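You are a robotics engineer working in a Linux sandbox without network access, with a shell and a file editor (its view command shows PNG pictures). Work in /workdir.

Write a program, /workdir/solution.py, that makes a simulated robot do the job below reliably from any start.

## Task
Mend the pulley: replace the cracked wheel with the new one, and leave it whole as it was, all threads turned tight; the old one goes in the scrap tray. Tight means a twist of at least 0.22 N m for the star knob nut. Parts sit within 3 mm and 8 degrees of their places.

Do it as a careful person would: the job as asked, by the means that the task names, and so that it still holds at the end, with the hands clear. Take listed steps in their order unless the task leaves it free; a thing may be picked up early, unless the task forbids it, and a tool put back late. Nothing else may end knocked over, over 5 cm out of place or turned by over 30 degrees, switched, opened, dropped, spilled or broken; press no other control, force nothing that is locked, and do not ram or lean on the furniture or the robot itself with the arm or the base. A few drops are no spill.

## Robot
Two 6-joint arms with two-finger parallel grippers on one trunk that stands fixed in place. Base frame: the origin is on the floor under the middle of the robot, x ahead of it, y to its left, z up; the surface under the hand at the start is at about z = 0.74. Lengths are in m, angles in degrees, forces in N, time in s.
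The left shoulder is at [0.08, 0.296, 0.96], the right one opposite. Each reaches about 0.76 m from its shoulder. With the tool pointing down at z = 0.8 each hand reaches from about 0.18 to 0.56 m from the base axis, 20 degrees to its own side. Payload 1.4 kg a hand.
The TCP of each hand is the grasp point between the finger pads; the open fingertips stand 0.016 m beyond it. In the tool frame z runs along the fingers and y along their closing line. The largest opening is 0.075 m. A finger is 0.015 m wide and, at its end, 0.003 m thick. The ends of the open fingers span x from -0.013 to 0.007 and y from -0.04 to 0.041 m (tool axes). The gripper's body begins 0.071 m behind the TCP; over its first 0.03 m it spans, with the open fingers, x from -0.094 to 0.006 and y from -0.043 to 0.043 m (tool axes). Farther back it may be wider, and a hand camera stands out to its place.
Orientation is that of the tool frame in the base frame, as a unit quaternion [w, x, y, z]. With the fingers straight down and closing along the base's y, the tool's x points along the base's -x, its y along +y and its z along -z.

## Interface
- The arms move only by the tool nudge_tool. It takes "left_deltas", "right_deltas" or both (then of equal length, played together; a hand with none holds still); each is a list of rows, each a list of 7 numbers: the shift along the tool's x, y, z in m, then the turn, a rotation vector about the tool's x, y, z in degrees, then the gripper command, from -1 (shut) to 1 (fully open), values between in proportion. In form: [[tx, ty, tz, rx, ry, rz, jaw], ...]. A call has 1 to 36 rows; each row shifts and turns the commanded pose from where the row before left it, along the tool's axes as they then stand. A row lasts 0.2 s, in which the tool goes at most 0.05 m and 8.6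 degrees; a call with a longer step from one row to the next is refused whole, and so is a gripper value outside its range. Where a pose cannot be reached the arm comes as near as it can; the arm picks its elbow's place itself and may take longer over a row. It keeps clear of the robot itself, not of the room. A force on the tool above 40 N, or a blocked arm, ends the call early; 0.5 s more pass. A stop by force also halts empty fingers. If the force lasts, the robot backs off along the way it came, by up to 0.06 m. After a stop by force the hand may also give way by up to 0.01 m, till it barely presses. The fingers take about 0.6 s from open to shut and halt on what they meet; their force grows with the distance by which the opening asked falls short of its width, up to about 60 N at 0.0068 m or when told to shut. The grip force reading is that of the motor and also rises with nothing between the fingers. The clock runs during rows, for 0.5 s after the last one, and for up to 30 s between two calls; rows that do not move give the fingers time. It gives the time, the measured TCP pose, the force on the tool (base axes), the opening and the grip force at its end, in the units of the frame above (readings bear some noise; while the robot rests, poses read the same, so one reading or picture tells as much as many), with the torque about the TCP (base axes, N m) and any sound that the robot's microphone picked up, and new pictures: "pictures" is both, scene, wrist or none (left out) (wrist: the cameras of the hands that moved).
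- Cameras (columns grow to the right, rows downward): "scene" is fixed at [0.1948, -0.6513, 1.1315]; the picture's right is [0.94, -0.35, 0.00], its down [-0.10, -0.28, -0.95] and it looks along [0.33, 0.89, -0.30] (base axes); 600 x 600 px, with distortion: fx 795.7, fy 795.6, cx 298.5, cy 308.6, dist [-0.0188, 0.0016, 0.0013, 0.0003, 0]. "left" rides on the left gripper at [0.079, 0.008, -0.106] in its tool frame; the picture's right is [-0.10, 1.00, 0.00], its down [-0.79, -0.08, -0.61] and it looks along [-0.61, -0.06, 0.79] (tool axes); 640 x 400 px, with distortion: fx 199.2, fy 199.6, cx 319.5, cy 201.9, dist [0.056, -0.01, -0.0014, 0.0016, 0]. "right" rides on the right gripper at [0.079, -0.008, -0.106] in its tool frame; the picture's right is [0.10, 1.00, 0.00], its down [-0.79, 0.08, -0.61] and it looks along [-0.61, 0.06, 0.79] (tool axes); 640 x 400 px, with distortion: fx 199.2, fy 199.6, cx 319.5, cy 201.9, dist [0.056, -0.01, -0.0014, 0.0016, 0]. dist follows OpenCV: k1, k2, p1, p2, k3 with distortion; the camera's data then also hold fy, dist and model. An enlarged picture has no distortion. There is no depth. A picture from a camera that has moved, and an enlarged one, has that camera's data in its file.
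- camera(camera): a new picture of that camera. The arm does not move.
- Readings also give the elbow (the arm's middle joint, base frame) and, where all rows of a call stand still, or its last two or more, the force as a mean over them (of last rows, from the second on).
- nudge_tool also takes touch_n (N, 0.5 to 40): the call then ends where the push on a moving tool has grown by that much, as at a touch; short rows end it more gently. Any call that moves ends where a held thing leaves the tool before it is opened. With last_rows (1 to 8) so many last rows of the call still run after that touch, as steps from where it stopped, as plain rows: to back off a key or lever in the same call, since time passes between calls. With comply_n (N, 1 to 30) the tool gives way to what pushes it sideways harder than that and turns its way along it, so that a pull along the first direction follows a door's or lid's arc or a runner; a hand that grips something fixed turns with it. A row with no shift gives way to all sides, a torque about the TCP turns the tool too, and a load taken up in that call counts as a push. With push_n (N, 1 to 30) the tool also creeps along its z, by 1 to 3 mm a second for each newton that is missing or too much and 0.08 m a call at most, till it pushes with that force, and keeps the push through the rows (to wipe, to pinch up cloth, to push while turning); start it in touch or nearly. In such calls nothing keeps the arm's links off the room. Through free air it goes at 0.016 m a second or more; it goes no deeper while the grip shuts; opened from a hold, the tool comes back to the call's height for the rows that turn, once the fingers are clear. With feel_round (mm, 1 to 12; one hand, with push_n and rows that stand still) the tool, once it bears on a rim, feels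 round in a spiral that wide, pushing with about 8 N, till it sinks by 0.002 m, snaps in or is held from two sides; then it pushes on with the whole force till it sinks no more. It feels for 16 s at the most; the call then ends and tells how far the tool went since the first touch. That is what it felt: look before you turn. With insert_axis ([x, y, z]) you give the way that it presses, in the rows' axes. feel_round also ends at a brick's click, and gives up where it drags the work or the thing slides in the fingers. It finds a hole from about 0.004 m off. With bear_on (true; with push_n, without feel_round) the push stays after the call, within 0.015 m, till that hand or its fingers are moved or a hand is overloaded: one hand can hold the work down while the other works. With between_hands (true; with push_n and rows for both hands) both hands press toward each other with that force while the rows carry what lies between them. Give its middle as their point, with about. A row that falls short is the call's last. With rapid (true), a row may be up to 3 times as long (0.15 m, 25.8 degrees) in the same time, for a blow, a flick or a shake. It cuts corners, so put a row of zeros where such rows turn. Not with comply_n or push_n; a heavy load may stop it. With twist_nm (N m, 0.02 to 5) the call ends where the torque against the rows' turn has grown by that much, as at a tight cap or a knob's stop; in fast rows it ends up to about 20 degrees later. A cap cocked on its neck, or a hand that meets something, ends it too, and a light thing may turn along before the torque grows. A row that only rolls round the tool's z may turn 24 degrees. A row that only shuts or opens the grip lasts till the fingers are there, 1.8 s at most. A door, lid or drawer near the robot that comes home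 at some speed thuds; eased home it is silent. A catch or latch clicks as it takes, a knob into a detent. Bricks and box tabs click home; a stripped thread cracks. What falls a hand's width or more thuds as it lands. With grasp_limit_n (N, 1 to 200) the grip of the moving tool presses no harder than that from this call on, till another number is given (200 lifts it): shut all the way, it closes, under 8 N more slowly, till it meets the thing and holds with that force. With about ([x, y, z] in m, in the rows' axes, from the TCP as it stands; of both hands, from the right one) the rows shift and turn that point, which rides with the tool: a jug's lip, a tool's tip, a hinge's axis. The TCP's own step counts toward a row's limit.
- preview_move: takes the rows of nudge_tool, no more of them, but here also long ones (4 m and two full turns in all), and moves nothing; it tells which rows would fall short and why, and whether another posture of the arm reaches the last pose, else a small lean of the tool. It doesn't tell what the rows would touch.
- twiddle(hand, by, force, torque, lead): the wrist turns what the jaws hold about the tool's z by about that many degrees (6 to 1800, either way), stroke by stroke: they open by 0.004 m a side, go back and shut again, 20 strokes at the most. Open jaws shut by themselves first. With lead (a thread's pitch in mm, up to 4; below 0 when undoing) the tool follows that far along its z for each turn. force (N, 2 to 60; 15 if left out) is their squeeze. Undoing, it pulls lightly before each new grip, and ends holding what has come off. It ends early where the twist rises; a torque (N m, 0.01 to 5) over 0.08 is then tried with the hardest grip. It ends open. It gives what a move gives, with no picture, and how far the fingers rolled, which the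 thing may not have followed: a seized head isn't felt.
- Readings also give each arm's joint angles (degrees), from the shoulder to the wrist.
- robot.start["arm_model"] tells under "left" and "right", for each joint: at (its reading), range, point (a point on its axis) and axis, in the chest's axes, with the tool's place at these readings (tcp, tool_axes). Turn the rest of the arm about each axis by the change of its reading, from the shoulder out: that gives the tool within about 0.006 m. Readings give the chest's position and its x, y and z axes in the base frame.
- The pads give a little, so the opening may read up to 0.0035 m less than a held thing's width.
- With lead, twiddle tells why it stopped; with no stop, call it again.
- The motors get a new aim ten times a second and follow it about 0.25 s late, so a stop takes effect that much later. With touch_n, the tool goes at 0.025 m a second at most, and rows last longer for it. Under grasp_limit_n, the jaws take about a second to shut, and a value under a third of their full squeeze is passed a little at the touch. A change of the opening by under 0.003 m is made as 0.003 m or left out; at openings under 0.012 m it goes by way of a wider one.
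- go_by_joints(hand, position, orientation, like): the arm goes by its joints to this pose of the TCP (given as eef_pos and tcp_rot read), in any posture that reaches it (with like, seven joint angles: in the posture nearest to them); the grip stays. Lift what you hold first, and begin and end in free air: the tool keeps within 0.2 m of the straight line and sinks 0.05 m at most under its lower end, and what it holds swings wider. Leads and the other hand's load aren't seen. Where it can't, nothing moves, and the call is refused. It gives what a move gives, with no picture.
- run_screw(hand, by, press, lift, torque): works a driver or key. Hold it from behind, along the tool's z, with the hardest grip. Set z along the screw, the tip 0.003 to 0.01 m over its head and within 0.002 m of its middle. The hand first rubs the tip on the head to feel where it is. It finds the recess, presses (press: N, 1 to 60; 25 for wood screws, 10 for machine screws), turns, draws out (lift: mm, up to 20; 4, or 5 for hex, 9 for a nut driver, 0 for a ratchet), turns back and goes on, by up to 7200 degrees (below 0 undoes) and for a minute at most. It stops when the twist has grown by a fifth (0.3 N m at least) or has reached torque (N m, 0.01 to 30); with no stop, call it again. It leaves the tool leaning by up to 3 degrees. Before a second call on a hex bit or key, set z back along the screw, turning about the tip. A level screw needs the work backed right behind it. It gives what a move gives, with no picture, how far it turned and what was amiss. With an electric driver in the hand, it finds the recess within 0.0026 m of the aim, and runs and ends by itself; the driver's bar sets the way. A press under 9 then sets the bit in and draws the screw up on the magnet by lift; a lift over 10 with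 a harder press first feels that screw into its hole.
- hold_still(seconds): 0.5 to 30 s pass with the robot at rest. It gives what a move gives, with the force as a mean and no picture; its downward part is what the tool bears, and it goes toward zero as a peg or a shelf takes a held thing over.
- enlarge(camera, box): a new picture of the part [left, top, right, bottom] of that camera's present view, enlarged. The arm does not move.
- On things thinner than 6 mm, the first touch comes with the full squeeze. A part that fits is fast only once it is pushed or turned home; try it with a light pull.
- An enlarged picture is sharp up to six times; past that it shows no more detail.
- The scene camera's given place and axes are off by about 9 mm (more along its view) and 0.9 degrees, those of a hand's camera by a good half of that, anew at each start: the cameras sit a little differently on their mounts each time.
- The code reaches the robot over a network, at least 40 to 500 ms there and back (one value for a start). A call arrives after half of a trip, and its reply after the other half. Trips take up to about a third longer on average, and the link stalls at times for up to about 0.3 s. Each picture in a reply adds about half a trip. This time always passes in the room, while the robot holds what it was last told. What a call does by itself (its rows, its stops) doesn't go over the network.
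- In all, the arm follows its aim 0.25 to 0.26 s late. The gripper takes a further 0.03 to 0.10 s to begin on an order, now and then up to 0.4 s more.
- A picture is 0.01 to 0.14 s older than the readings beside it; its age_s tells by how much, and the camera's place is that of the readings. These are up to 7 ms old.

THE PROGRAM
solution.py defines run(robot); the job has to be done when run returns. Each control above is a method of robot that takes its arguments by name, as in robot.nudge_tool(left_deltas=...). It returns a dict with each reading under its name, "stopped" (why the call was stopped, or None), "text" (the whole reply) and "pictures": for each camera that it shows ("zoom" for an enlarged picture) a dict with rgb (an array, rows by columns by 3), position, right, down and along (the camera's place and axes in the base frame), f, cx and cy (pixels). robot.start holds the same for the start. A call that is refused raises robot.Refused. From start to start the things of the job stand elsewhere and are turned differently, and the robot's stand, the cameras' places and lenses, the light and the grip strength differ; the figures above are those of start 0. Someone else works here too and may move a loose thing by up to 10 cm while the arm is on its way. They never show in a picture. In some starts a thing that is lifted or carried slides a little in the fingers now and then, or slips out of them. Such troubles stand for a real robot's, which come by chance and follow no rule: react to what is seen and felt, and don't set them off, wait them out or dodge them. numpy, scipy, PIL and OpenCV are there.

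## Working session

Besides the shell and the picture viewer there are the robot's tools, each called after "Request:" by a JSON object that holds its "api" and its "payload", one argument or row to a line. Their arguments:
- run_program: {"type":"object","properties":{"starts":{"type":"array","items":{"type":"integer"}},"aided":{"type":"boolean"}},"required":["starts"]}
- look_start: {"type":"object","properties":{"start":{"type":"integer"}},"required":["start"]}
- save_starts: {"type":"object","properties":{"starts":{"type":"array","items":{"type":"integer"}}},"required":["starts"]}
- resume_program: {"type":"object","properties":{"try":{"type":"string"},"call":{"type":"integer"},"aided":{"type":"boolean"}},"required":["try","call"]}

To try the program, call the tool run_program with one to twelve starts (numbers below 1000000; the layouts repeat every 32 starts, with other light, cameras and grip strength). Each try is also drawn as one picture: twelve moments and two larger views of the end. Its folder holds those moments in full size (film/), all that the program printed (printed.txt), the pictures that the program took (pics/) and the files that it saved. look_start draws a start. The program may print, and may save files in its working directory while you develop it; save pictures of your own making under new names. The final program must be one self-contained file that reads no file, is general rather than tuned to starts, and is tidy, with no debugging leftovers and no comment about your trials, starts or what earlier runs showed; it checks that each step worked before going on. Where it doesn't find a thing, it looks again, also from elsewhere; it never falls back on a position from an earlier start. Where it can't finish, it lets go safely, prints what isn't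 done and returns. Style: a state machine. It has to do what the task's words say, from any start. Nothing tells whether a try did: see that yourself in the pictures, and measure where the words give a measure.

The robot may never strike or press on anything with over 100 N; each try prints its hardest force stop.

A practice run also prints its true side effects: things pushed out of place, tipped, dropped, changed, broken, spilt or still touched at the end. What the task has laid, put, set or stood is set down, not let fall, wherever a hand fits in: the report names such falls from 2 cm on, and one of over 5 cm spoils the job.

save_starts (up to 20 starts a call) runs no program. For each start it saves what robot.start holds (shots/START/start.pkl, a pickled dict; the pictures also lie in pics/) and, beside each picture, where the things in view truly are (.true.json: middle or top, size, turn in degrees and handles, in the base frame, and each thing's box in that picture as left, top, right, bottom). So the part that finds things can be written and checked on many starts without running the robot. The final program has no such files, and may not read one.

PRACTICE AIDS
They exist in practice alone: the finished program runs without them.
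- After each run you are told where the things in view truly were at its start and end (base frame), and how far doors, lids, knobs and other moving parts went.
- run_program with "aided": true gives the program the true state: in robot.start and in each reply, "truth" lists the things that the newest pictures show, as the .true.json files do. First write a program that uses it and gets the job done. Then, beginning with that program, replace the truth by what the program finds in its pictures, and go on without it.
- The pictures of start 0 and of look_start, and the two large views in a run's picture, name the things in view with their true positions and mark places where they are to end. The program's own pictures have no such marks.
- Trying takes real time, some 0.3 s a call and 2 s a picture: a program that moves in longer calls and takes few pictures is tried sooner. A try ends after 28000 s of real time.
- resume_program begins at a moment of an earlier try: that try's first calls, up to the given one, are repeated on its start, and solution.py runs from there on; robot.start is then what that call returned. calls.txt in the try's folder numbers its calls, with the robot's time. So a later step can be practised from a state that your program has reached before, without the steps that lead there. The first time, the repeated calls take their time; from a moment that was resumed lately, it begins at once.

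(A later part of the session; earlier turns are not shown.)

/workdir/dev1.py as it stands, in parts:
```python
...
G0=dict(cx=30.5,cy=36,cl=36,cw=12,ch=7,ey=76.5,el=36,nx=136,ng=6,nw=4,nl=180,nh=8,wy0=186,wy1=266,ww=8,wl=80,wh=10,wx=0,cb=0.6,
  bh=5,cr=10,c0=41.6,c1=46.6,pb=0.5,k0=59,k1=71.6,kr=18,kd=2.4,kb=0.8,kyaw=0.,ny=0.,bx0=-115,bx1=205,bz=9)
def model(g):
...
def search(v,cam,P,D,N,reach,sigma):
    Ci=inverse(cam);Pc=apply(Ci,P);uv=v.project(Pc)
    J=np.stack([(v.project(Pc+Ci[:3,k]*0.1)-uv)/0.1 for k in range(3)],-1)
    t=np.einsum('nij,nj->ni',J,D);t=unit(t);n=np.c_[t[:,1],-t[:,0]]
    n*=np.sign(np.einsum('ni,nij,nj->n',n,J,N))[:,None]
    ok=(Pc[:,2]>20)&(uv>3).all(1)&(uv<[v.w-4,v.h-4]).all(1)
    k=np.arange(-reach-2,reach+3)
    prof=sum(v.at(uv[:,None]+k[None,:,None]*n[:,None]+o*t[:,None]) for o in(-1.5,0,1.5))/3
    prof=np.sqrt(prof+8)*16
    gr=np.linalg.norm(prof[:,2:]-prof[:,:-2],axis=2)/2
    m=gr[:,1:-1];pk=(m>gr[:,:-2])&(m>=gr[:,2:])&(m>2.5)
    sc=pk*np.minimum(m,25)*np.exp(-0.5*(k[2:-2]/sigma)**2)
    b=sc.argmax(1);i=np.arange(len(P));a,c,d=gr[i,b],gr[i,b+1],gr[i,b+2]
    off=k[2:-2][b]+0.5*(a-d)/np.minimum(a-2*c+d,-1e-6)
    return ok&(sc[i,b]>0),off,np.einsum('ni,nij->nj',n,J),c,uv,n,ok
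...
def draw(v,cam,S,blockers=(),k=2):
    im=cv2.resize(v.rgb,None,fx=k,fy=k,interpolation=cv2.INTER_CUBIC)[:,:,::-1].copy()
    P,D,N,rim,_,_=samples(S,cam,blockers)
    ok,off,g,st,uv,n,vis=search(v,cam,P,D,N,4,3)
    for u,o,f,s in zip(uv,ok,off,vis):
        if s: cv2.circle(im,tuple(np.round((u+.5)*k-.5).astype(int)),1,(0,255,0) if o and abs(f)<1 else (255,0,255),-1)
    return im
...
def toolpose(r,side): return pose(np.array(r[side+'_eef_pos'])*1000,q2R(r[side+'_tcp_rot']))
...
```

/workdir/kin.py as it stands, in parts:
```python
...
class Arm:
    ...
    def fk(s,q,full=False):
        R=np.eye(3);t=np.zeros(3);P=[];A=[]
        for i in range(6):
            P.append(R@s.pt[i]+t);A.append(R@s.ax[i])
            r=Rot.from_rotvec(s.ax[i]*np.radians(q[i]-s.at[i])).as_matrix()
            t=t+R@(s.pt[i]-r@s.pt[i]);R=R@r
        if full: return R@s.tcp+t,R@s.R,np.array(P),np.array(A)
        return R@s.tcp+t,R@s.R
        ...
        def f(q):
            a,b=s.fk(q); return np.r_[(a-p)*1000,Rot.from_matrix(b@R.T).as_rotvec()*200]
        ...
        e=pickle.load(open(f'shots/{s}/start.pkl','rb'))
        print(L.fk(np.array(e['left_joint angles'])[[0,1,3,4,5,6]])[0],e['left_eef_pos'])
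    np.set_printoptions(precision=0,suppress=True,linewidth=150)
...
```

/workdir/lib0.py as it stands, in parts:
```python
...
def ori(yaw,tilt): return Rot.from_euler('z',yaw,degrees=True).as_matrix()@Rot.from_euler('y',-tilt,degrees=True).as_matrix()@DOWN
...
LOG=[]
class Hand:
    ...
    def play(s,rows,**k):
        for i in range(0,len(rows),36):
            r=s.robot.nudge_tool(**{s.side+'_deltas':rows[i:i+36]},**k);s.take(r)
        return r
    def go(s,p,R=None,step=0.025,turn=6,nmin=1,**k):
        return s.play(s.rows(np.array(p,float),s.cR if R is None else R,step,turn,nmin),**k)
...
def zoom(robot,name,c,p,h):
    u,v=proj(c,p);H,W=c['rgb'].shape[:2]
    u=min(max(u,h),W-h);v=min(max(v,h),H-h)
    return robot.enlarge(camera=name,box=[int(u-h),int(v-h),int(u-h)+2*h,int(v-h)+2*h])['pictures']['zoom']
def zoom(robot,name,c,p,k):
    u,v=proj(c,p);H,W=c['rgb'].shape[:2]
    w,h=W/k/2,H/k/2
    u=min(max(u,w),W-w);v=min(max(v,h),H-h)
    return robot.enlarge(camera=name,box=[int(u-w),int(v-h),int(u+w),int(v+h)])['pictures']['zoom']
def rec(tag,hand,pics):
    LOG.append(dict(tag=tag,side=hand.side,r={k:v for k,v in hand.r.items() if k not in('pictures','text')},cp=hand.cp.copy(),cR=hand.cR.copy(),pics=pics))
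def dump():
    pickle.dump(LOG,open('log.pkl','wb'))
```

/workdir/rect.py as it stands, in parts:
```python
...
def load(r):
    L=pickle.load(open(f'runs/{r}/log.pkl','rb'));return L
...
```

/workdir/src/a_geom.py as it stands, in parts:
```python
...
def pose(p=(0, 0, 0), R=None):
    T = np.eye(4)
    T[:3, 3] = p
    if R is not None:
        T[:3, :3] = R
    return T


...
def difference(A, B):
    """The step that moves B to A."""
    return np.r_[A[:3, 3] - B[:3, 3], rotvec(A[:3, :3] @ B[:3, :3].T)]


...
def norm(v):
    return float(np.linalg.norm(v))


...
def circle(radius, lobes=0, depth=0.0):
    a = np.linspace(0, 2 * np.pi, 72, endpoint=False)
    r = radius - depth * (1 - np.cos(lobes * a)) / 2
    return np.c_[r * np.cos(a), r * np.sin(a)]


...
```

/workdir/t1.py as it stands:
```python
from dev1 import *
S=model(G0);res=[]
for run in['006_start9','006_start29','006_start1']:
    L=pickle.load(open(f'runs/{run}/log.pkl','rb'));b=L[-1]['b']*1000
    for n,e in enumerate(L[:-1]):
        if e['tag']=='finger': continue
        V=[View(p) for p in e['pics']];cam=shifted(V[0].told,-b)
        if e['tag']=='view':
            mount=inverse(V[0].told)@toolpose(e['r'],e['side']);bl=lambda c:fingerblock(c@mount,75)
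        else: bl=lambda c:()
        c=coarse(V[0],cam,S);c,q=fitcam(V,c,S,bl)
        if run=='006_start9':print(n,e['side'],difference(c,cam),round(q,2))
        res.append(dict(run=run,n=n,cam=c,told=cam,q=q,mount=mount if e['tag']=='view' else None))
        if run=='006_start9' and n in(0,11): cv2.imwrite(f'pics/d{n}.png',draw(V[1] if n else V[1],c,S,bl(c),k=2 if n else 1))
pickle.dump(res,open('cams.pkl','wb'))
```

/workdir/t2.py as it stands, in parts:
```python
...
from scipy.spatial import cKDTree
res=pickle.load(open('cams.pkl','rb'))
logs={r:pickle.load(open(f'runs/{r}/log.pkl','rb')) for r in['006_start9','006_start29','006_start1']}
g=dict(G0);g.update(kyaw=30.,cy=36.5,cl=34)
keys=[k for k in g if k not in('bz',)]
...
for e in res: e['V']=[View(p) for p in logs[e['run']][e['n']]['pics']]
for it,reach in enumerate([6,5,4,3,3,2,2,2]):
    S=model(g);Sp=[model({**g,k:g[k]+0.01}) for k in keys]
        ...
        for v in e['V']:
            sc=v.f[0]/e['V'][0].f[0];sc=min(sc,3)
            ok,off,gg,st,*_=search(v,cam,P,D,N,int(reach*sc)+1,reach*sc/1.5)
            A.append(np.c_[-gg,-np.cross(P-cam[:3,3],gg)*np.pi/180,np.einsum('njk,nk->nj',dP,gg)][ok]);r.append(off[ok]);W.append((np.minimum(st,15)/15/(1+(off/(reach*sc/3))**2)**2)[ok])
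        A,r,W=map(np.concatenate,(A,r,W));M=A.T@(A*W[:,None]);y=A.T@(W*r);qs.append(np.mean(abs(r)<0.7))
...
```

View /workdir/pics/d0.png

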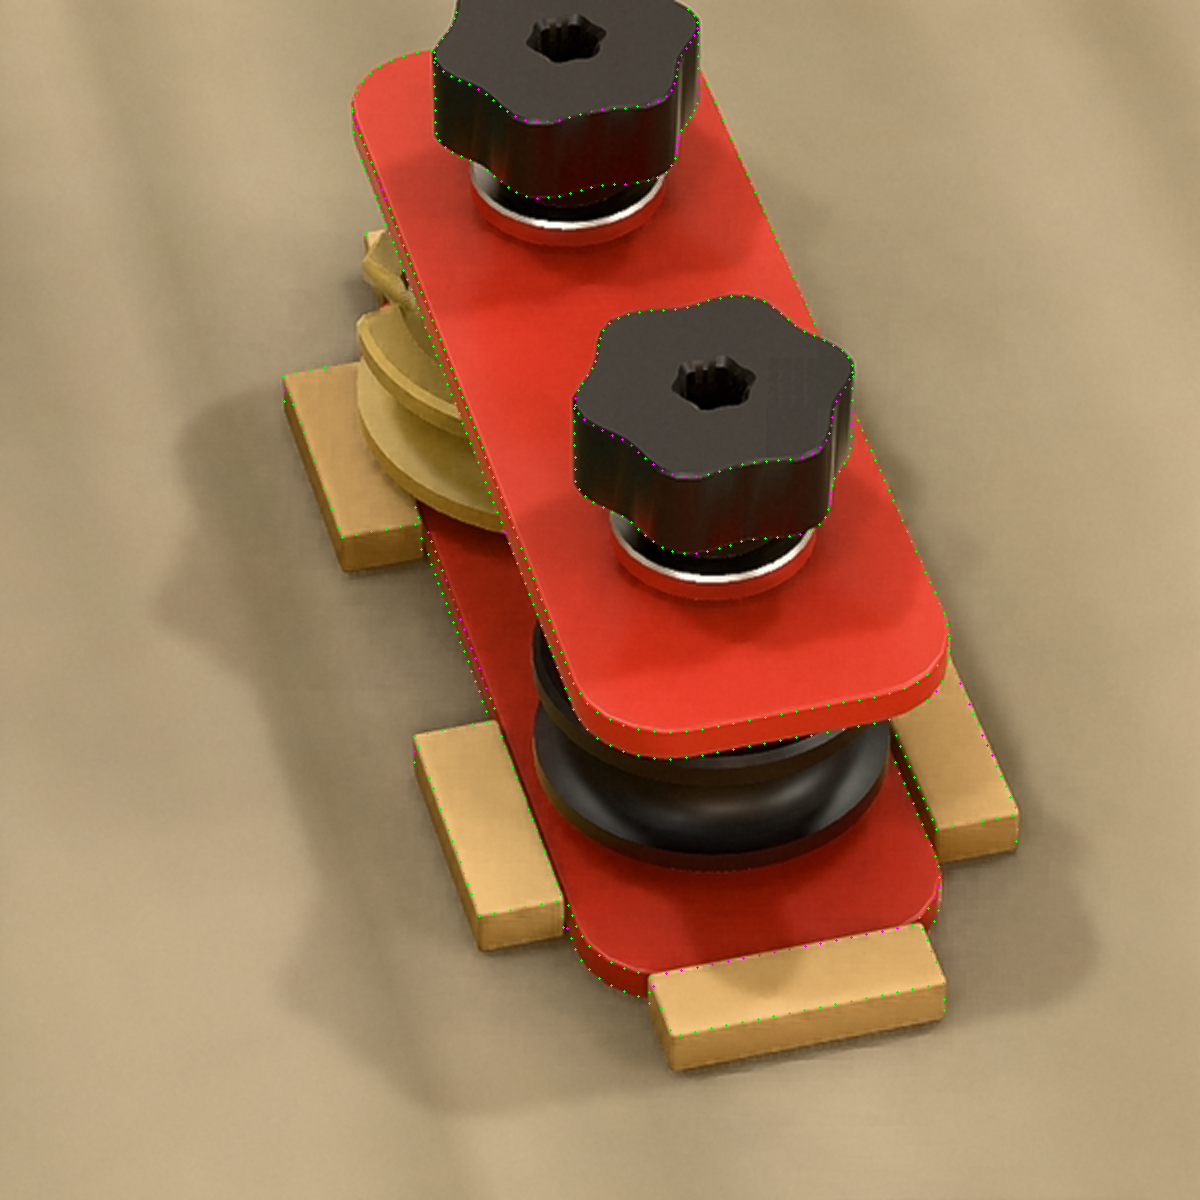

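```bash
cd /workdir; python3 - <<'E'
import re
s=open('dev1.py').read()
s=s.replace("    prof=np.sqrt(prof+8)*16\n    gr=np.linalg.norm(prof[:,2:]-prof[:,:-2],axis=2)/2\n","    gr=np.linalg.norm(prof[:,2:]-prof[:,:-2],axis=2)/2*np.sqrt(100/(prof.mean((1,2))+15))[:,None]\n")
open('dev1.py','w').write(s)
s=open('t2.py').read()
s=s.replace("g=dict(G0);g.update(kyaw=30.,cy=36.5,cl=34)","g=pickle.load(open('g.pkl','rb'));g.update(nx=135,nw=3.5,nh=8)").replace("[6,5,4,3,3,2,2,2]","[3,3,2,2,2,2,2,2]")
s=s.replace("            sc=v.f[0]/e['V'][0].f[0];sc=min(sc,3)\n","            sc=v.f[0]/e['V'][0].f[0];sc=min(sc,3)\n            if sc<1.5 and e['mount'] is None: continue\n")
s=s.replace("(np.minimum(st,15)/15/","(np.where((sc<1.5)&np.isin(si,[3,7]),0.02,1)*np.minimum(st,15)/15/")
s+="""
e=res[0];cv2.imwrite('pics/m.png',np.hstack([draw(e['V'][k],e['cam'],S,k=2)[200:1000,200:1000] for k in(2,3)]))
"""
open('t2.py','w').write(s)
s=open('t1.py').read().replace("S=model(G0)","S=model(pickle.load(open('g.pkl','rb')))").replace("if run=='006_start9':print","if 0:print")
open('t1.py','w').write(s)
E
python3 t2.py | tail -2; python3 t1.py
cat > t3.py <<'E'
from dev1 import *
from kin import Arm
from scipy.optimize import least_squares
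res=pickle.load(open('cams.pkl','rb'))
for run in['006_start9','006_start29','006_start1']:
    L=pickle.load(open(f'runs/{run}/log.pkl','rb'));b=L[-1]['b']*1000
    A=Arm(L[-1]['model']['left'])
    E=[e for e in res if e['run']==run and e['mount'] is not None and L[e['n']]['side']=='left']
    prev=None
    for e in E:
        r=L[e['n']]['r'];e['q']=np.array(r['left_joint angles'])[[0,1,3,4,5,6]]
        p,R,P,X=A.fk(e['q'],True);e['J']=np.r_[np.cross(X,e['told'][:3,3]+b-P*1000).T*np.pi/180,X.T]
        m=[0,0,1.0,0.5,0.4,1.2];com=[P[0],P[1],(P[1]+P[2])/2,(P[2]+P[3])/2,P[4],P[5]+0.05*R[:,2]]
        com=[(P[1]+P[2])/2,(P[2]+P[3])/2,P[4],P[5]+0.04*R[:,2]];m=[1.4,1.0,0.8,1.0];first=[1,2,3,5]
        e['tau']=np.array([sum(mm*np.cross(c-P[j],[0,0,-9.81])@X[j] for mm,c,f in zip(m,com,first) if f>=j) for j in range(6)])
        e['d']=difference(e['cam'],e['told']);e['dir']=np.zeros(6) if prev is None else np.sign(e['q']-prev)*(abs(e['q']-prev)>0.3);prev=e['q']
        Rt=(e['told']@e['mount'])[:3,:3];e['M']=np.block([[Rt,np.zeros((3,3))],[np.zeros((3,3)),Rt]])
    W=np.array([1,1,1,4,4,4.])
    for name,cols,pr in [('off+mount',lambda e:np.c_[e['J'],e['M']],[3]*6+[5]*3+[.6]*3),
        ('+base',lambda e:np.c_[e['J'],e['M'],np.eye(6)[:,:3]],[3]*6+[5]*3+[.6]*3+[3]*3),
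        ('+flex',lambda e:np.c_[e['J'],e['M'],np.eye(6)[:,:3],e['J']*e['tau']],[3]*6+[5]*3+[.6]*3+[3]*3+[1]*6),
        ('+flex+dir',lambda e:np.c_[e['J'],e['M'],np.eye(6)[:,:3],e['J']*e['tau'],e['J']*e['dir']],[3]*6+[5]*3+[.6]*3+[3]*3+[1]*6+[1]*6),
        ('+flex+sign',lambda e:np.c_[e['J'],e['M'],np.eye(6)[:,:3],e['J']*e['tau'],e['J']*np.tanh(e['tau']/0.1)],[3]*6+[5]*3+[.6]*3+[3]*3+[1]*6+[1]*6)]:
        X=np.vstack([cols(e)*W[:,None] for e in E]);y=np.concatenate([e['d']*W for e in E]);w=np.ones(len(y))
        for _ in range(10):
            x=np.linalg.solve(X.T@(X*w[:,None])/0.25+np.diag(1/np.array(pr)**2.),X.T@(w*y)/0.25)
            rr=(y-X@x).reshape(-1,6);w=np.repeat(1/(1+(rr**2).mean(1)/1),6)
        print(run,name,'med abs',np.median(abs(rr/W),0),'\n    ',x)
    if run=='006_start9':
        for e,r in zip(E,rr/W):print(e['n'],e['d'],r,e['tau'])
E
python3 t3.py
```

```text
7 0.7024086502527398
{'cx': 30.37, 'cy': 37.53, 'cl': 34.67, 'cw': 10.88, 'ch': 6.59, 'ey': 76.39, 'el': 35.58, 'nx': 135.2, 'ng': 5.96, 'nw': 3.45, 'nl': 179.73, 'nh': 7.23, 'wy0': 179.96, 'wy1': 259.96, 'ww': 7.51, 'wl': 79.68, 'wh': 9.4, 'wx': 0.02, 'cb': 0.0, 'bh': 4.57, 'cr': 12.1, 'c0': 42.15, 'c1': 46.79, 'pb': 0.32, 'k0': 58.83, 'k1': 72.08, 'kr': 17.81, 'kd': 2.33, 'kb': 0.71, 'kyaw': 30.09, 'ny': -0.13, 'bx0': -114.81, 'bx1': 204.43, 'bz': 9.0}
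006_start9 off+mount med abs [0.92 1.21 0.68 0.08 0.13 0.12] 
     [ -0.17   1.54  -1.8    2.31   1.53   1.7    4.69   2.   -12.28   0.51   0.22  -0.15]
006_start9 +base med abs [0.71 0.88 0.42 0.1  0.09 0.13] 
     [ 0.11 -0.54  0.79  1.89  1.46  1.99  7.08  1.28 -7.51  0.35  0.15 -0.13  8.86 -0.95  1.02]
006_start9 +flex med abs [0.53 0.9  0.65 0.09 0.14 0.14] 
     [ 0.15 -0.8   0.98  1.61  1.5   2.05  8.02  1.5  -2.56  0.37 -0.33 -0.13  8.4  -0.59  3.4   0.    0.03 -0.14  1.35  1.73 -0.  ]
006_start9 +flex+dir med abs [0.54 0.41 0.57 0.08 0.15 0.07] 
     [ 0.21 -0.    0.45  1.75  1.49  2.11  8.6   1.65 -3.4   0.34 -0.41 -0.12  8.07  0.24  4.19  0.    0.01 -0.13  1.27  1.98 -0.   -0.13 -0.01  0.    0.   -0.04 -0.06]
006_start9 +flex+sign med abs [0.52 0.91 0.65 0.09 0.14 0.15] 
     [ 0.15 -0.72  0.88  1.47  1.5   2.05  8.02  1.51 -2.35  0.37 -0.38 -0.13  8.45 -0.66  3.48  0.    0.03 -0.14  1.39  1.32 -0.    0.   -0.08  0.1   0.16  0.12 -0.  ]
9 [-7.46  4.12  8.39  1.21  1.53  2.31] [ 0.73  0.4   0.01 -0.05 -0.05  0.08] [ 0.   12.25  6.67  0.98 -0.06  0.  ]
10 [-9.53  2.6   7.33  1.1   1.75  2.07] [-0.85 -1.12  0.08 -0.02 -0.13 -0.16] [ 0.   12.61  6.7   1.13 -0.06  0.  ]
11 [-8.85  2.19  8.61  1.22  1.8   2.16] [-0.35 -0.64  0.15  0.1  -0.04 -0.1 ] [ 0.   12.65  6.57  1.   -0.04  0.  ]
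12 [-6.36 -1.16  6.83  1.04  1.01  2.2 ] [ 0.02  0.58 -0.06 -0.09 -0.14  0.1 ] [ 0.   12.77  6.45  0.85 -0.15  0.  ]
13 [-1.59 -5.67  5.37  1.29  0.85  2.09] [ 0.52 -0.64  0.46 -0.08  0.39  0.16] [ 0.   13.03  6.23  0.58 -0.23  0.  ]
14 [-5.73 -2.14  7.04  1.11  1.32  2.32] [ 0.48 -0.36  0.04 -0.03  0.25  0.24] [ 0.   12.83  6.4   0.82 -0.16  0.  ]
15 [-8.57  1.62  8.92  1.11  1.74  2.12] [-0.31 -1.16  0.19 -0.05 -0.03 -0.13] [ 0.   12.69  6.5   0.96 -0.04  0.  ]
16 [-7.66  7.69  9.65  1.47  2.22  2.21] [-0.15 -0.08  0.19  0.01 -0.05 -0.11] [ 0.   12.69  6.51  0.95  0.09  0.  ]
17 [-1.43 -9.62 24.26 11.79  2.59  2.03] [  2.27 -21.27  14.83   9.86   0.15  -0.15] [ 0.   12.87  6.36  0.75  0.19  0.  ]
18 [-6.61  9.56 10.01  1.31  2.22  2.31] [ 0.85  1.83  0.37 -0.17 -0.03 -0.01] [ 0.   12.71  6.48  0.92  0.09  0.  ]
19 [-7.61  3.85  8.84  1.11  1.88  2.26] [ 0.75  1.07  0.14 -0.06  0.07  0.  ] [ 0.   12.68  6.51  0.97 -0.03  0.  ]
20 [-9.    5.38  5.23  1.08  1.72  2.17] [-0.34  0.91 -0.79 -0.05 -0.2  -0.01] [ 0.   12.84  6.72  1.24 -0.09  0.  ]
21 [-5.12 11.69  7.33  1.91  3.52  2.2 ] [ 1.84  0.32  0.67  0.12  0.7  -0.17] [ 0.   12.9   6.71  1.19  0.17  0.  ]
22 [-0.88 13.06  9.65  2.4   2.29  2.06] [-0.15 -0.08  0.65  0.12 -0.   -0.03] [ 0.   13.45  6.32  0.64  0.23  0.  ]
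23 [-5.06 -4.72 11.65  5.78  3.13  3.93] [ -4.25 -16.51   2.7    3.77   0.59   1.99] [ 0.   12.46  6.06  0.47  0.24  0.  ]
24 [-5.07  8.58 -0.66 -0.33  3.67  3.15] [-4.37 -1.8  -8.95 -1.97  0.83  1.35] [ 0.   11.99  5.74  0.33  0.25  0.  ]
25 [-4.32 11.76  7.1  -1.17  2.17  1.93] [ 2.65  7.43 -4.21 -2.52  0.5  -0.27] [ 0.   11.44  6.16  0.65  0.03  0.  ]
26 [-6.13  1.58  7.81  1.56  0.47  2.27] [-0.4   0.84 -1.15  0.01 -0.32  0.12] [ 0.   11.62  6.11  0.62 -0.06  0.  ]
27 [-6.61  6.78  6.2   1.59  1.21  2.37] [ 0.16  0.43 -0.54  0.11 -0.04  0.2 ] [ 0.   12.18  6.44  1.07 -0.11  0.  ]
28 [-7.84  5.72  8.09  1.55  1.76  2.15] [ 0.07 -0.25  1.48  0.16  0.12 -0.06] [ 0.    9.84  5.51  1.1  -0.08  0.  ]
29 [ 7.54 -7.96 -6.8  -7.7   3.2  -5.33] [ 17.25 -11.96 -13.85  -8.71   0.89  -7.64] [ 0.    8.79  5.34  1.13 -0.    0.  ]
30 [-8.83  2.76  9.64  1.74  0.06  1.93] [-3.05 -0.96 -1.36  0.09 -0.68 -0.19] [ 0.   11.79  6.15  0.49 -0.01  0.  ]
31 [-8.53  2.44  7.85  1.34  1.66  2.03] [-0.44 -1.31 -0.65  0.06  0.12 -0.2 ] [ 0.   12.24  6.65  0.96 -0.05  0.  ]
006_start29 off+mount med abs [0.85 1.3  1.03 0.15 0.1  0.11] 
     [ 0.23 -2.71  2.97 -3.13 -0.17 -1.63  2.87  2.41  6.99 -0.92 -0.29  0.05]
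006_start29 +base med abs [0.32 0.79 0.35 0.11 0.09 0.12] 
     [ -0.4   -0.57   0.37  -2.79  -0.13  -2.27   1.67   4.33   4.91  -0.63  -0.23  -0.01 -10.98  -4.3    1.36]
006_start29 +flex med abs [0.25 0.85 0.28 0.11 0.05 0.11] 
     [-0.47 -1.75  0.44 -2.85 -0.11 -2.32  1.74  4.13  5.58 -0.58 -0.29  0.   -9.94 -4.92  0.52  0.    0.07  0.03  0.26  0.23 -0.  ]
006_start29 +flex+dir med abs [0.4  0.41 0.33 0.09 0.06 0.07] 
     [ -0.51  -1.27   0.13  -2.8   -0.11  -2.33   2.02   4.06   4.9   -0.59  -0.32   0.01 -10.45  -4.78   0.81   0.     0.05   0.04   0.17   0.31  -0.    -0.13  -0.03  -0.02
  -0.03  -0.12  -0.07]
006_start29 +flex+sign med abs [0.24 0.85 0.28 0.12 0.05 0.11] 
     [-0.47 -1.58  0.41 -2.94 -0.11 -2.32  1.75  4.13  5.53 -0.59 -0.28  0.   -9.94 -4.91  0.48  0.    0.07  0.02  0.25  0.32 -0.    0.   -0.18  0.05  0.09 -0.03 -0.  ]
006_start1 off+mount med abs [0.71 1.07 0.64 0.15 0.16 0.1 ] 
     [-0.45  1.17 -1.33  1.79 -0.91 -1.19  5.38  0.8  -9.63 -0.34 -0.05  0.06]
006_start1 +base med abs [0.54 0.83 0.77 0.16 0.09 0.1 ] 
     [-0.2  -0.22  0.37  1.58 -0.96 -0.94  7.19 -0.24 -5.8  -0.48 -0.12  0.08  6.24  1.74  0.98]
006_start1 +flex med abs [0.49 0.67 0.53 0.14 0.09 0.09] 
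     [-0.26 -2.23  1.35  1.57 -0.98 -1.02  7.3  -0.34 -3.62 -0.47 -0.46  0.08  7.79  0.95 -0.87  0.    0.12 -0.14  0.83  1.57 -0.  ]
006_start1 +flex+dir med abs [0.46 0.28 0.45 0.15 0.07 0.07] 
     [-0.29 -1.65  0.88  1.65 -1.02 -1.    7.68 -0.38 -4.63 -0.51 -0.57  0.09  7.38  1.14 -0.16  0.    0.1  -0.12  0.76  1.97 -0.   -0.14 -0.07 -0.04 -0.03 -0.04 -0.02]
006_start1 +flex+sign med abs [0.48 0.68 0.53 0.15 0.08 0.09] 
     [-0.26 -2.01  1.22  1.55 -0.98 -1.02  7.3  -0.35 -3.44 -0.47 -0.51  0.08  7.86  0.92 -0.79  0.    0.12 -0.14  0.86  1.12 -0.    0.   -0.22  0.14  0.04  0.13 -0.  ]
```

View /workdir/pics/m.png

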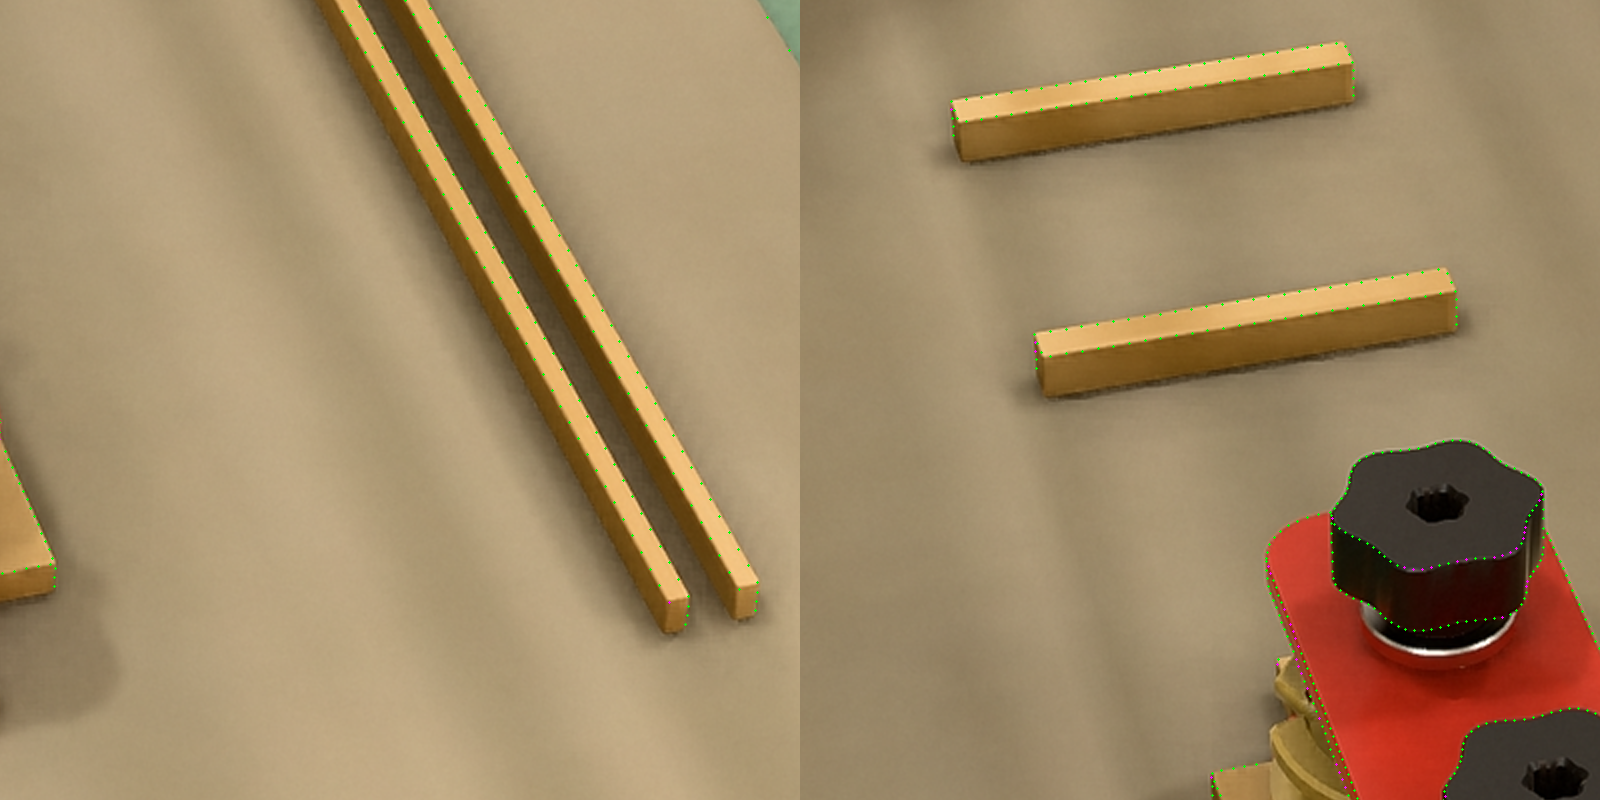

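```bash
cd /workdir
cat > exp.py <<'E'
def run(robot):
    T={t['name']:t for t in robot.start['truth']}
    b=np.array(T['pulley block base']['centre']);b[2]=0.749
    L=Hand(robot,'left');R=Hand(robot,'right')
    R.go([0.2,-0.4,0.97]);L.go([0.2,0.4,0.97])
    c=sc=robot.camera(camera='scene')['pictures']['scene']
    rec('scene',L,[c]+[zoom(robot,'scene',c,b+o,k) for o,k in [((0,0,0.03),5),((0.12,0,0),4),((0,0.2,0),4),((0.03,0.05,0),2)]])
    def view(H,p,yaw,tilt,jaw):
        H.jaw=jaw;r=H.go(p,ori(yaw,tilt),nmin=4,pictures='wrist');c=r['pictures'][H.side]
        rec('view',H,[c,zoom(robot,H.side,c,b+[0,0,0.03],2.2),zoom(robot,H.side,c,H.p,3.5),zoom(robot,'scene',sc,H.p-0.015*H.R[:,2],5)])
    for o,yaw,tilt,jaw in [((-0.03,0,0.17),-15,20,1),((0,0,0.12),-15,25,1),((0,0,0.12),-15,25,-1),((0,0.036,0.11),25,20,0),((0,0.036,0.11),55,20,1),((0,0.036,0.11),-45,20,1),((0,0.036,0.11),-45,20,-0.6),((0,0.036,0.11),-80,20,0.3),((-0.03,0,0.12),-15,10,0.3),((-0.03,0,0.12),-15,35,1)]:
        view(L,b+o,yaw,tilt,jaw)
    rng=np.random.default_rng(1)
    for k in range(6):
        tp=b+[0,0,0.125]+rng.uniform(-1,1,3)*[0.02,0.05,0.01];tR=ori(rng.uniform(-50,10),25)
        L.go(tp,tR);rec('go',L,[]);LOG[-1].update(tp=tp,tR=tR)
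        for i in range(5):
            p=L.cp+(tp-L.p);Rr=tR@L.R.T@L.cR
            if k%3==0: L.go(p,Rr)
            elif k%3==1: L.play(L.rows(p+[0,0.006,0.008],Rr)+L.rows(p+[0,0.006,0.008],Rr)+L.rows(p,Rr,nmin=3))
            else:
                rows=[];p=tp if i<2 else p;Rr=tR if i<2 else Rr
                for a in (6,-5,4,-3,2.2,-1.5,0.8,0): rows+=L.rows(p+np.array([0.3,0.7,1])*a/1000,Rr)
                L.play(rows)
            rec('m%d'%(k%3),L,[]);LOG[-1].update(tp=tp,tR=tR)
    for k in range(50):
        L.go(L.cp+rng.normal(size=3)*0.004*[1,1,0.5],Rot.from_rotvec(rng.normal(size=3)*0.015).as_matrix()@L.cR,nmin=2);rec('walk',L,[])
    LOG.append(dict(tag='truth',T=robot.start['truth'],b=b,model=robot.start['arm_model']))
    dump()
E
cat lib0.py exp.py > solution.py
```

```text
(no output)
```

Request:
{"api": "run_program", "payload": {
  "starts": [12,29,3],
  "aided": true
}}

```text
start 12: the program ran to its end; ended at 151 s after 133 calls; force stops 0; side effects: none; picture: runs/007_start12/film.png
truly, at the start (base frame, m): small black wheel middle [0.505, 0.134, 0.768], turned -90.0 degrees; new wheel middle [0.485, 0.005, 0.759], turned -90.0 degrees; pulley block cover middle [0.505, 0.17, 0.793], turned -90.0 degrees; thick washer middle [0.505, 0.206, 0.798], turned -90.0 degrees; brass spacer middle [0.505, 0.134, 0.784], turned -90.0 degrees; thick washer middle [0.505, 0.134, 0.798], turned -90.0 degrees; star knob nut middle [0.505, 0.206, 0.81], turned -90.0 degrees; star knob nut middle [0.505, 0.134, 0.81], turned -90.0 degrees; cracked wheel middle [0.505, 0.206, 0.768], turned -90.0 degrees; scrap top [0.515, -0.12, 0.753], turned -90.0 degrees; pulley block base middle [0.505, 0.17, 0.778], turned -90.0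 degrees; scrap tray middle [0.515, -0.12, 0.761], turned -90.0 degrees; pulley project board middle [0.55, 0.17, 0.749], turned -90.0 degrees
truly, at the end (base frame, m): small black wheel middle [0.505, 0.134, 0.768], turned -90.0 degrees; new wheel middle [0.485, 0.005, 0.759], turned -90.0 degrees; pulley block cover middle [0.505, 0.17, 0.793], turned -90.0 degrees; thick washer middle [0.505, 0.206, 0.798], turned -90.0 degrees; brass spacer middle [0.505, 0.134, 0.784], turned -90.0 degrees; thick washer middle [0.505, 0.134, 0.798], turned -90.0 degrees; star knob nut middle [0.505, 0.206, 0.81], turned -90.0 degrees; star knob nut middle [0.505, 0.134, 0.81], turned -90.0 degrees; cracked wheel middle [0.505, 0.206, 0.768], turned -90.0 degrees; scrap top [0.515, -0.12, 0.753], turned -90.0 degrees; pulley block base middle [0.505, 0.17, 0.778], turned -90.0 degrees; pulley project board middle [0.55, 0.17, 0.749], turned -90.0 degrees; scrap tray middle [0.515, -0.12, 0.761], turned -90.0 degrees; pulley block leaflet middle [0.838, 0.17, 0.873], turned -92.0 degrees

start 29: the program ran to its end; ended at 148 s after 133 calls; force stops 0; side effects: pb knob is still touched; picture: runs/007_start29/film.png
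truly, at the start (base frame, m): small black wheel middle [0.505, 0.134, 0.768], turned -90.0 degrees; new wheel middle [0.485, 0.051, 0.759], turned 111.0 degrees; pulley block cover middle [0.505, 0.17, 0.793], turned -90.0 degrees; thick washer middle [0.505, 0.206, 0.798], turned -90.0 degrees; thick washer middle [0.505, 0.134, 0.798], turned -90.0 degrees; star knob nut middle [0.505, 0.206, 0.81], turned -90.0 degrees; star knob nut middle [0.505, 0.134, 0.81], turned -90.0 degrees; cracked wheel middle [0.505, 0.206, 0.768], turned -90.0 degrees; scrap top [0.515, -0.12, 0.753], turned -90.0 degrees; scrap tray middle [0.515, -0.12, 0.761], turned -90.0 degrees; pulley block base middle [0.505, 0.17, 0.778], turned -90.0 degrees; pulley project board middle [0.55, 0.17, 0.749], turned -90.0 degrees
truly, at the end (base frame, m): small black wheel middle [0.505, 0.134, 0.768], turned -90.0 degrees; new wheel middle [0.485, 0.051, 0.759], turned 111.0 degrees; pulley block cover middle [0.505, 0.17, 0.793], turned -90.0 degrees; thick washer middle [0.505, 0.206, 0.798], turned -90.0 degrees; thick washer middle [0.505, 0.134, 0.798], turned -90.0 degrees; star knob nut middle [0.505, 0.206, 0.81], turned -90.0 degrees; star knob nut middle [0.505, 0.134, 0.81], turned -90.0 degrees; cracked wheel middle [0.505, 0.206, 0.768], turned -90.0 degrees; scrap top [0.515, -0.12, 0.753], turned -90.0 degrees; pulley block base middle [0.505, 0.17, 0.778], turned -90.0 degrees; pulley project board middle [0.55, 0.17, 0.749], turned -90.0 degrees; scrap tray middle [0.515, -0.12, 0.761], turned -90.0 degrees; pulley block leaflet middle [0.836, 0.209, 0.873], turned -91.0 degrees

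start 3: the program ran to its end; ended at 180 s after 133 calls; force stops 0; side effects: none; picture: runs/007_start3/film.png
truly, at the start (base frame, m): small black wheel middle [0.505, 0.034, 0.768], turned -90.0 degrees; new wheel middle [0.485, -0.095, 0.759], turned -90.0 degrees; pulley block cover middle [0.505, 0.07, 0.793], turned -90.0 degrees; thick washer middle [0.505, 0.106, 0.798], turned -90.0 degrees; thick washer middle [0.505, 0.034, 0.798], turned -90.0 degrees; star knob nut middle [0.505, 0.106, 0.81], turned -90.0 degrees; star knob nut middle [0.505, 0.034, 0.81], turned -90.0 degrees; cracked wheel middle [0.505, 0.106, 0.768], turned -90.0 degrees; scrap top [0.515, -0.22, 0.753], turned -90.0 degrees; pulley block base middle [0.505, 0.07, 0.778], turned -90.0 degrees; scrap tray middle [0.515, -0.22, 0.761], turned -90.0 degrees; pulley project board middle [0.55, 0.07, 0.749], turned -90.0 degrees
truly, at the end (base frame, m): small black wheel middle [0.505, 0.034, 0.768], turned -90.0 degrees; new wheel middle [0.485, -0.095, 0.759], turned -90.0 degrees; pulley block cover middle [0.505, 0.07, 0.793], turned -90.0 degrees; thick washer middle [0.505, 0.106, 0.798], turned -90.0 degrees; thick washer middle [0.505, 0.034, 0.798], turned -90.0 degrees; star knob nut middle [0.505, 0.106, 0.81], turned -90.0 degrees; star knob nut middle [0.505, 0.034, 0.81], turned -90.0 degrees; cracked wheel middle [0.505, 0.106, 0.768], turned -90.0 degrees; scrap top [0.515, -0.22, 0.753], turned -90.0 degrees; pulley block base middle [0.505, 0.07, 0.778], turned -90.0 degrees; pulley project board middle [0.55, 0.07, 0.749], turned -90.0 degrees; scrap tray middle [0.515, -0.22, 0.761], turned -90.0 degrees; pulley block leaflet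 middle [0.846, 0.038, 0.873], turned -90.0 degrees
```

```bash
cd /workdir; cat > t4.py <<'E'
from dev1 import *
from kin import Arm
import matplotlib;matplotlib.use('Agg');import matplotlib.pyplot as plt
fig,ax=plt.subplots(3,6,figsize=(16,7))
for i,run in enumerate(['007_start12','007_start29','007_start3']):
    L=pickle.load(open(f'runs/{run}/log.pkl','rb'));A=Arm(L[-1]['model']['left']);line='';W=[]
    for e in L[:-1]:
        T=toolpose(e['r'],'left')
        if 'tp' in e:
            if e['tag']=='go': line+='\n'
            line+=e['tag']+' '+' '.join('%.1f'%x for x in T[:3,3]-e['tp']*1000)+' | '
        if e['tag']=='walk':
            q=np.array(e['r']['left_joint angles'])[[0,1,3,4,5,6]];p,R,P,X=A.fk(q,True);J=np.r_[np.cross(X,(p-P)*1000).T*np.pi/180,X.T]
            W.append((T,pose(e['cp']*1000,e['cR']),J))
    print(line)
    dq=np.array([np.linalg.solve(b[2],difference(b[0],a[0])) for a,b in zip(W,W[1:])]);lag=np.array([np.linalg.solve(b[2],difference(b[1],b[0])) for b in W[1:]])
    for j in range(6): ax[i,j].plot(dq[:,j],lag[:,j],'.');ax[i,j].grid()
plt.tight_layout();plt.savefig('pics/m.png',dpi=80)
E
python3 t4.py
```

```text
Traceback (most recent call last):
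  File "/workdir/t4.py", line 3, in <module>
    import matplotlib;matplotlib.use('Agg');import matplotlib.pyplot as plt
    ^^^^^^^^^^^^^^^^^
ModuleNotFoundError: No module named 'matplotlib'
```

```bash
cd /workdir; python3 - <<'E'
s=open('t4.py').read()
s=s.replace("import matplotlib;matplotlib.use('Agg');import matplotlib.pyplot as plt\nfig,ax=plt.subplots(3,6,figsize=(16,7))","im=np.full((660,1320,3),255,'u1')")
s=s.replace("    for j in range(6): ax[i,j].plot(dq[:,j],lag[:,j],'.');ax[i,j].grid()\nplt.tight_layout();plt.savefig('pics/m.png',dpi=80)","""    for j in range(6):
        x0,y0=110+220*j,110+220*i
        for k in(-.5,0,.5): cv2.line(im,(x0-100,int(y0-k*100)),(x0+100,int(y0-k*100)),(190,190,190))
        cv2.line(im,(x0,y0-100),(x0,y0+100),(190,190,190))
        for a,b in zip(dq[:,j],lag[:,j]): cv2.circle(im,(int(x0+np.clip(a*50,-100,100)),int(y0-b*100)),2,(200,0,0),-1)
cv2.imwrite('pics/m.png',im)""")
open('t4.py','w').write(s)
E
python3 t4.py
```

```text
go -0.8 -2.6 0.2 | m0 0.7 0.4 0.3 | m0 0.5 -0.0 0.0 | m0 0.5 0.4 -1.0 | m0 -0.9 1.0 -3.2 | m0 -1.3 -0.1 -1.5 | 
go 0.0 0.7 0.4 | m1 0.4 0.4 1.6 | m1 0.2 -0.6 0.6 | m1 -0.2 -0.3 -0.8 | m1 -1.0 0.4 -2.8 | m1 1.0 -0.0 2.4 | 
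go 0.0 -0.3 -0.8 | m2 -1.0 -1.5 -1.1 | m2 -0.6 -1.1 -0.9 | m2 -0.9 0.7 -2.5 | m2 -0.2 -0.7 1.2 | m2 0.1 0.1 0.5 | 
go -1.9 -1.5 -3.8 | m0 0.5 -0.5 0.4 | m0 0.0 0.4 0.4 | m0 0.0 -0.3 0.4 | m0 -0.5 -0.0 0.3 | m0 -0.2 0.8 -0.2 | 
go -1.5 -0.3 0.1 | m1 -0.2 1.0 0.9 | m1 1.1 -1.2 1.2 | m1 0.2 -0.0 -0.9 | m1 -0.9 0.5 -2.8 | m1 -0.8 -0.8 2.6 | 
go -1.8 -0.4 -0.0 | m2 -1.8 -1.6 -0.7 | m2 -1.3 -0.8 -0.8 | m2 -0.1 -2.1 -0.2 | m2 -0.3 1.8 -1.7 | m2 -0.3 -0.3 -1.0 | 

go -1.2 -2.1 1.1 | m0 0.0 -0.4 -0.8 | m0 1.5 -0.3 -1.2 | m0 0.7 1.0 -1.4 | m0 -2.1 1.2 -0.7 | m0 -0.6 0.4 -0.4 | 
go 0.6 0.9 1.6 | m1 0.6 -0.1 2.4 | m1 -0.4 -0.4 0.0 | m1 -0.2 -0.3 -1.1 | m1 -1.1 -0.8 -1.9 | m1 1.0 0.7 -1.4 | 
go 0.9 -1.8 0.0 | m2 -0.2 -0.9 -0.1 | m2 -0.7 -1.4 -1.8 | m2 -1.9 0.5 -1.3 | m2 1.2 -1.8 2.9 | m2 0.9 1.2 0.2 | 
go 2.4 -0.2 -2.6 | m0 -1.1 -0.3 -0.7 | m0 -1.1 -1.2 -0.4 | m0 -0.5 0.9 -0.9 | m0 -0.2 0.6 0.3 | m0 -0.3 0.1 -0.1 | 
go 1.9 0.9 1.1 | m1 -1.2 -0.4 -0.4 | m1 -0.4 0.1 1.2 | m1 -0.5 0.1 0.9 | m1 1.3 -0.2 -0.1 | m1 -1.0 -0.0 -1.4 | 
go -0.5 -0.3 0.2 | m2 -0.6 -1.7 0.9 | m2 -0.7 -2.1 -0.7 | m2 -0.7 0.5 -0.4 | m2 1.0 1.1 -1.4 | m2 -0.4 -0.7 1.1 | 

go -1.2 -1.4 1.2 | m0 0.4 0.4 -0.2 | m0 0.9 0.1 0.5 | m0 0.4 -0.3 0.3 | m0 0.2 0.3 0.3 | m0 -0.3 0.7 -0.6 | 
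go 0.3 2.9 3.2 | m1 -1.2 -1.1 -1.6 | m1 2.8 -0.4 0.2 | m1 -1.6 1.0 -1.0 | m1 0.4 -1.2 2.0 | m1 -1.7 1.1 -1.4 | 
go 1.3 0.0 1.8 | m2 -0.5 0.9 -2.3 | m2 -1.4 -0.4 -2.8 | m2 0.9 0.5 1.6 | m2 0.4 -1.3 1.1 | m2 -0.7 0.8 -4.8 | 
go -0.3 -0.0 -3.9 | m0 0.0 0.7 -0.1 | m0 0.0 0.7 -0.3 | m0 1.0 -0.2 0.6 | m0 -1.1 0.7 -0.1 | m0 -1.1 -0.2 0.2 | 
go 0.7 2.5 1.8 | m1 -0.9 0.5 2.2 | m1 0.0 -0.2 -2.7 | m1 2.0 0.2 1.2 | m1 -1.8 -1.5 -1.2 | m1 -1.1 -0.4 1.7 | 
go -0.6 2.1 1.6 | m2 -1.1 -0.3 0.2 | m2 -2.1 2.1 -3.2 | m2 1.1 -1.5 2.5 | m2 0.6 0.1 2.1 | m2 0.6 0.2 -2.9 | 
```

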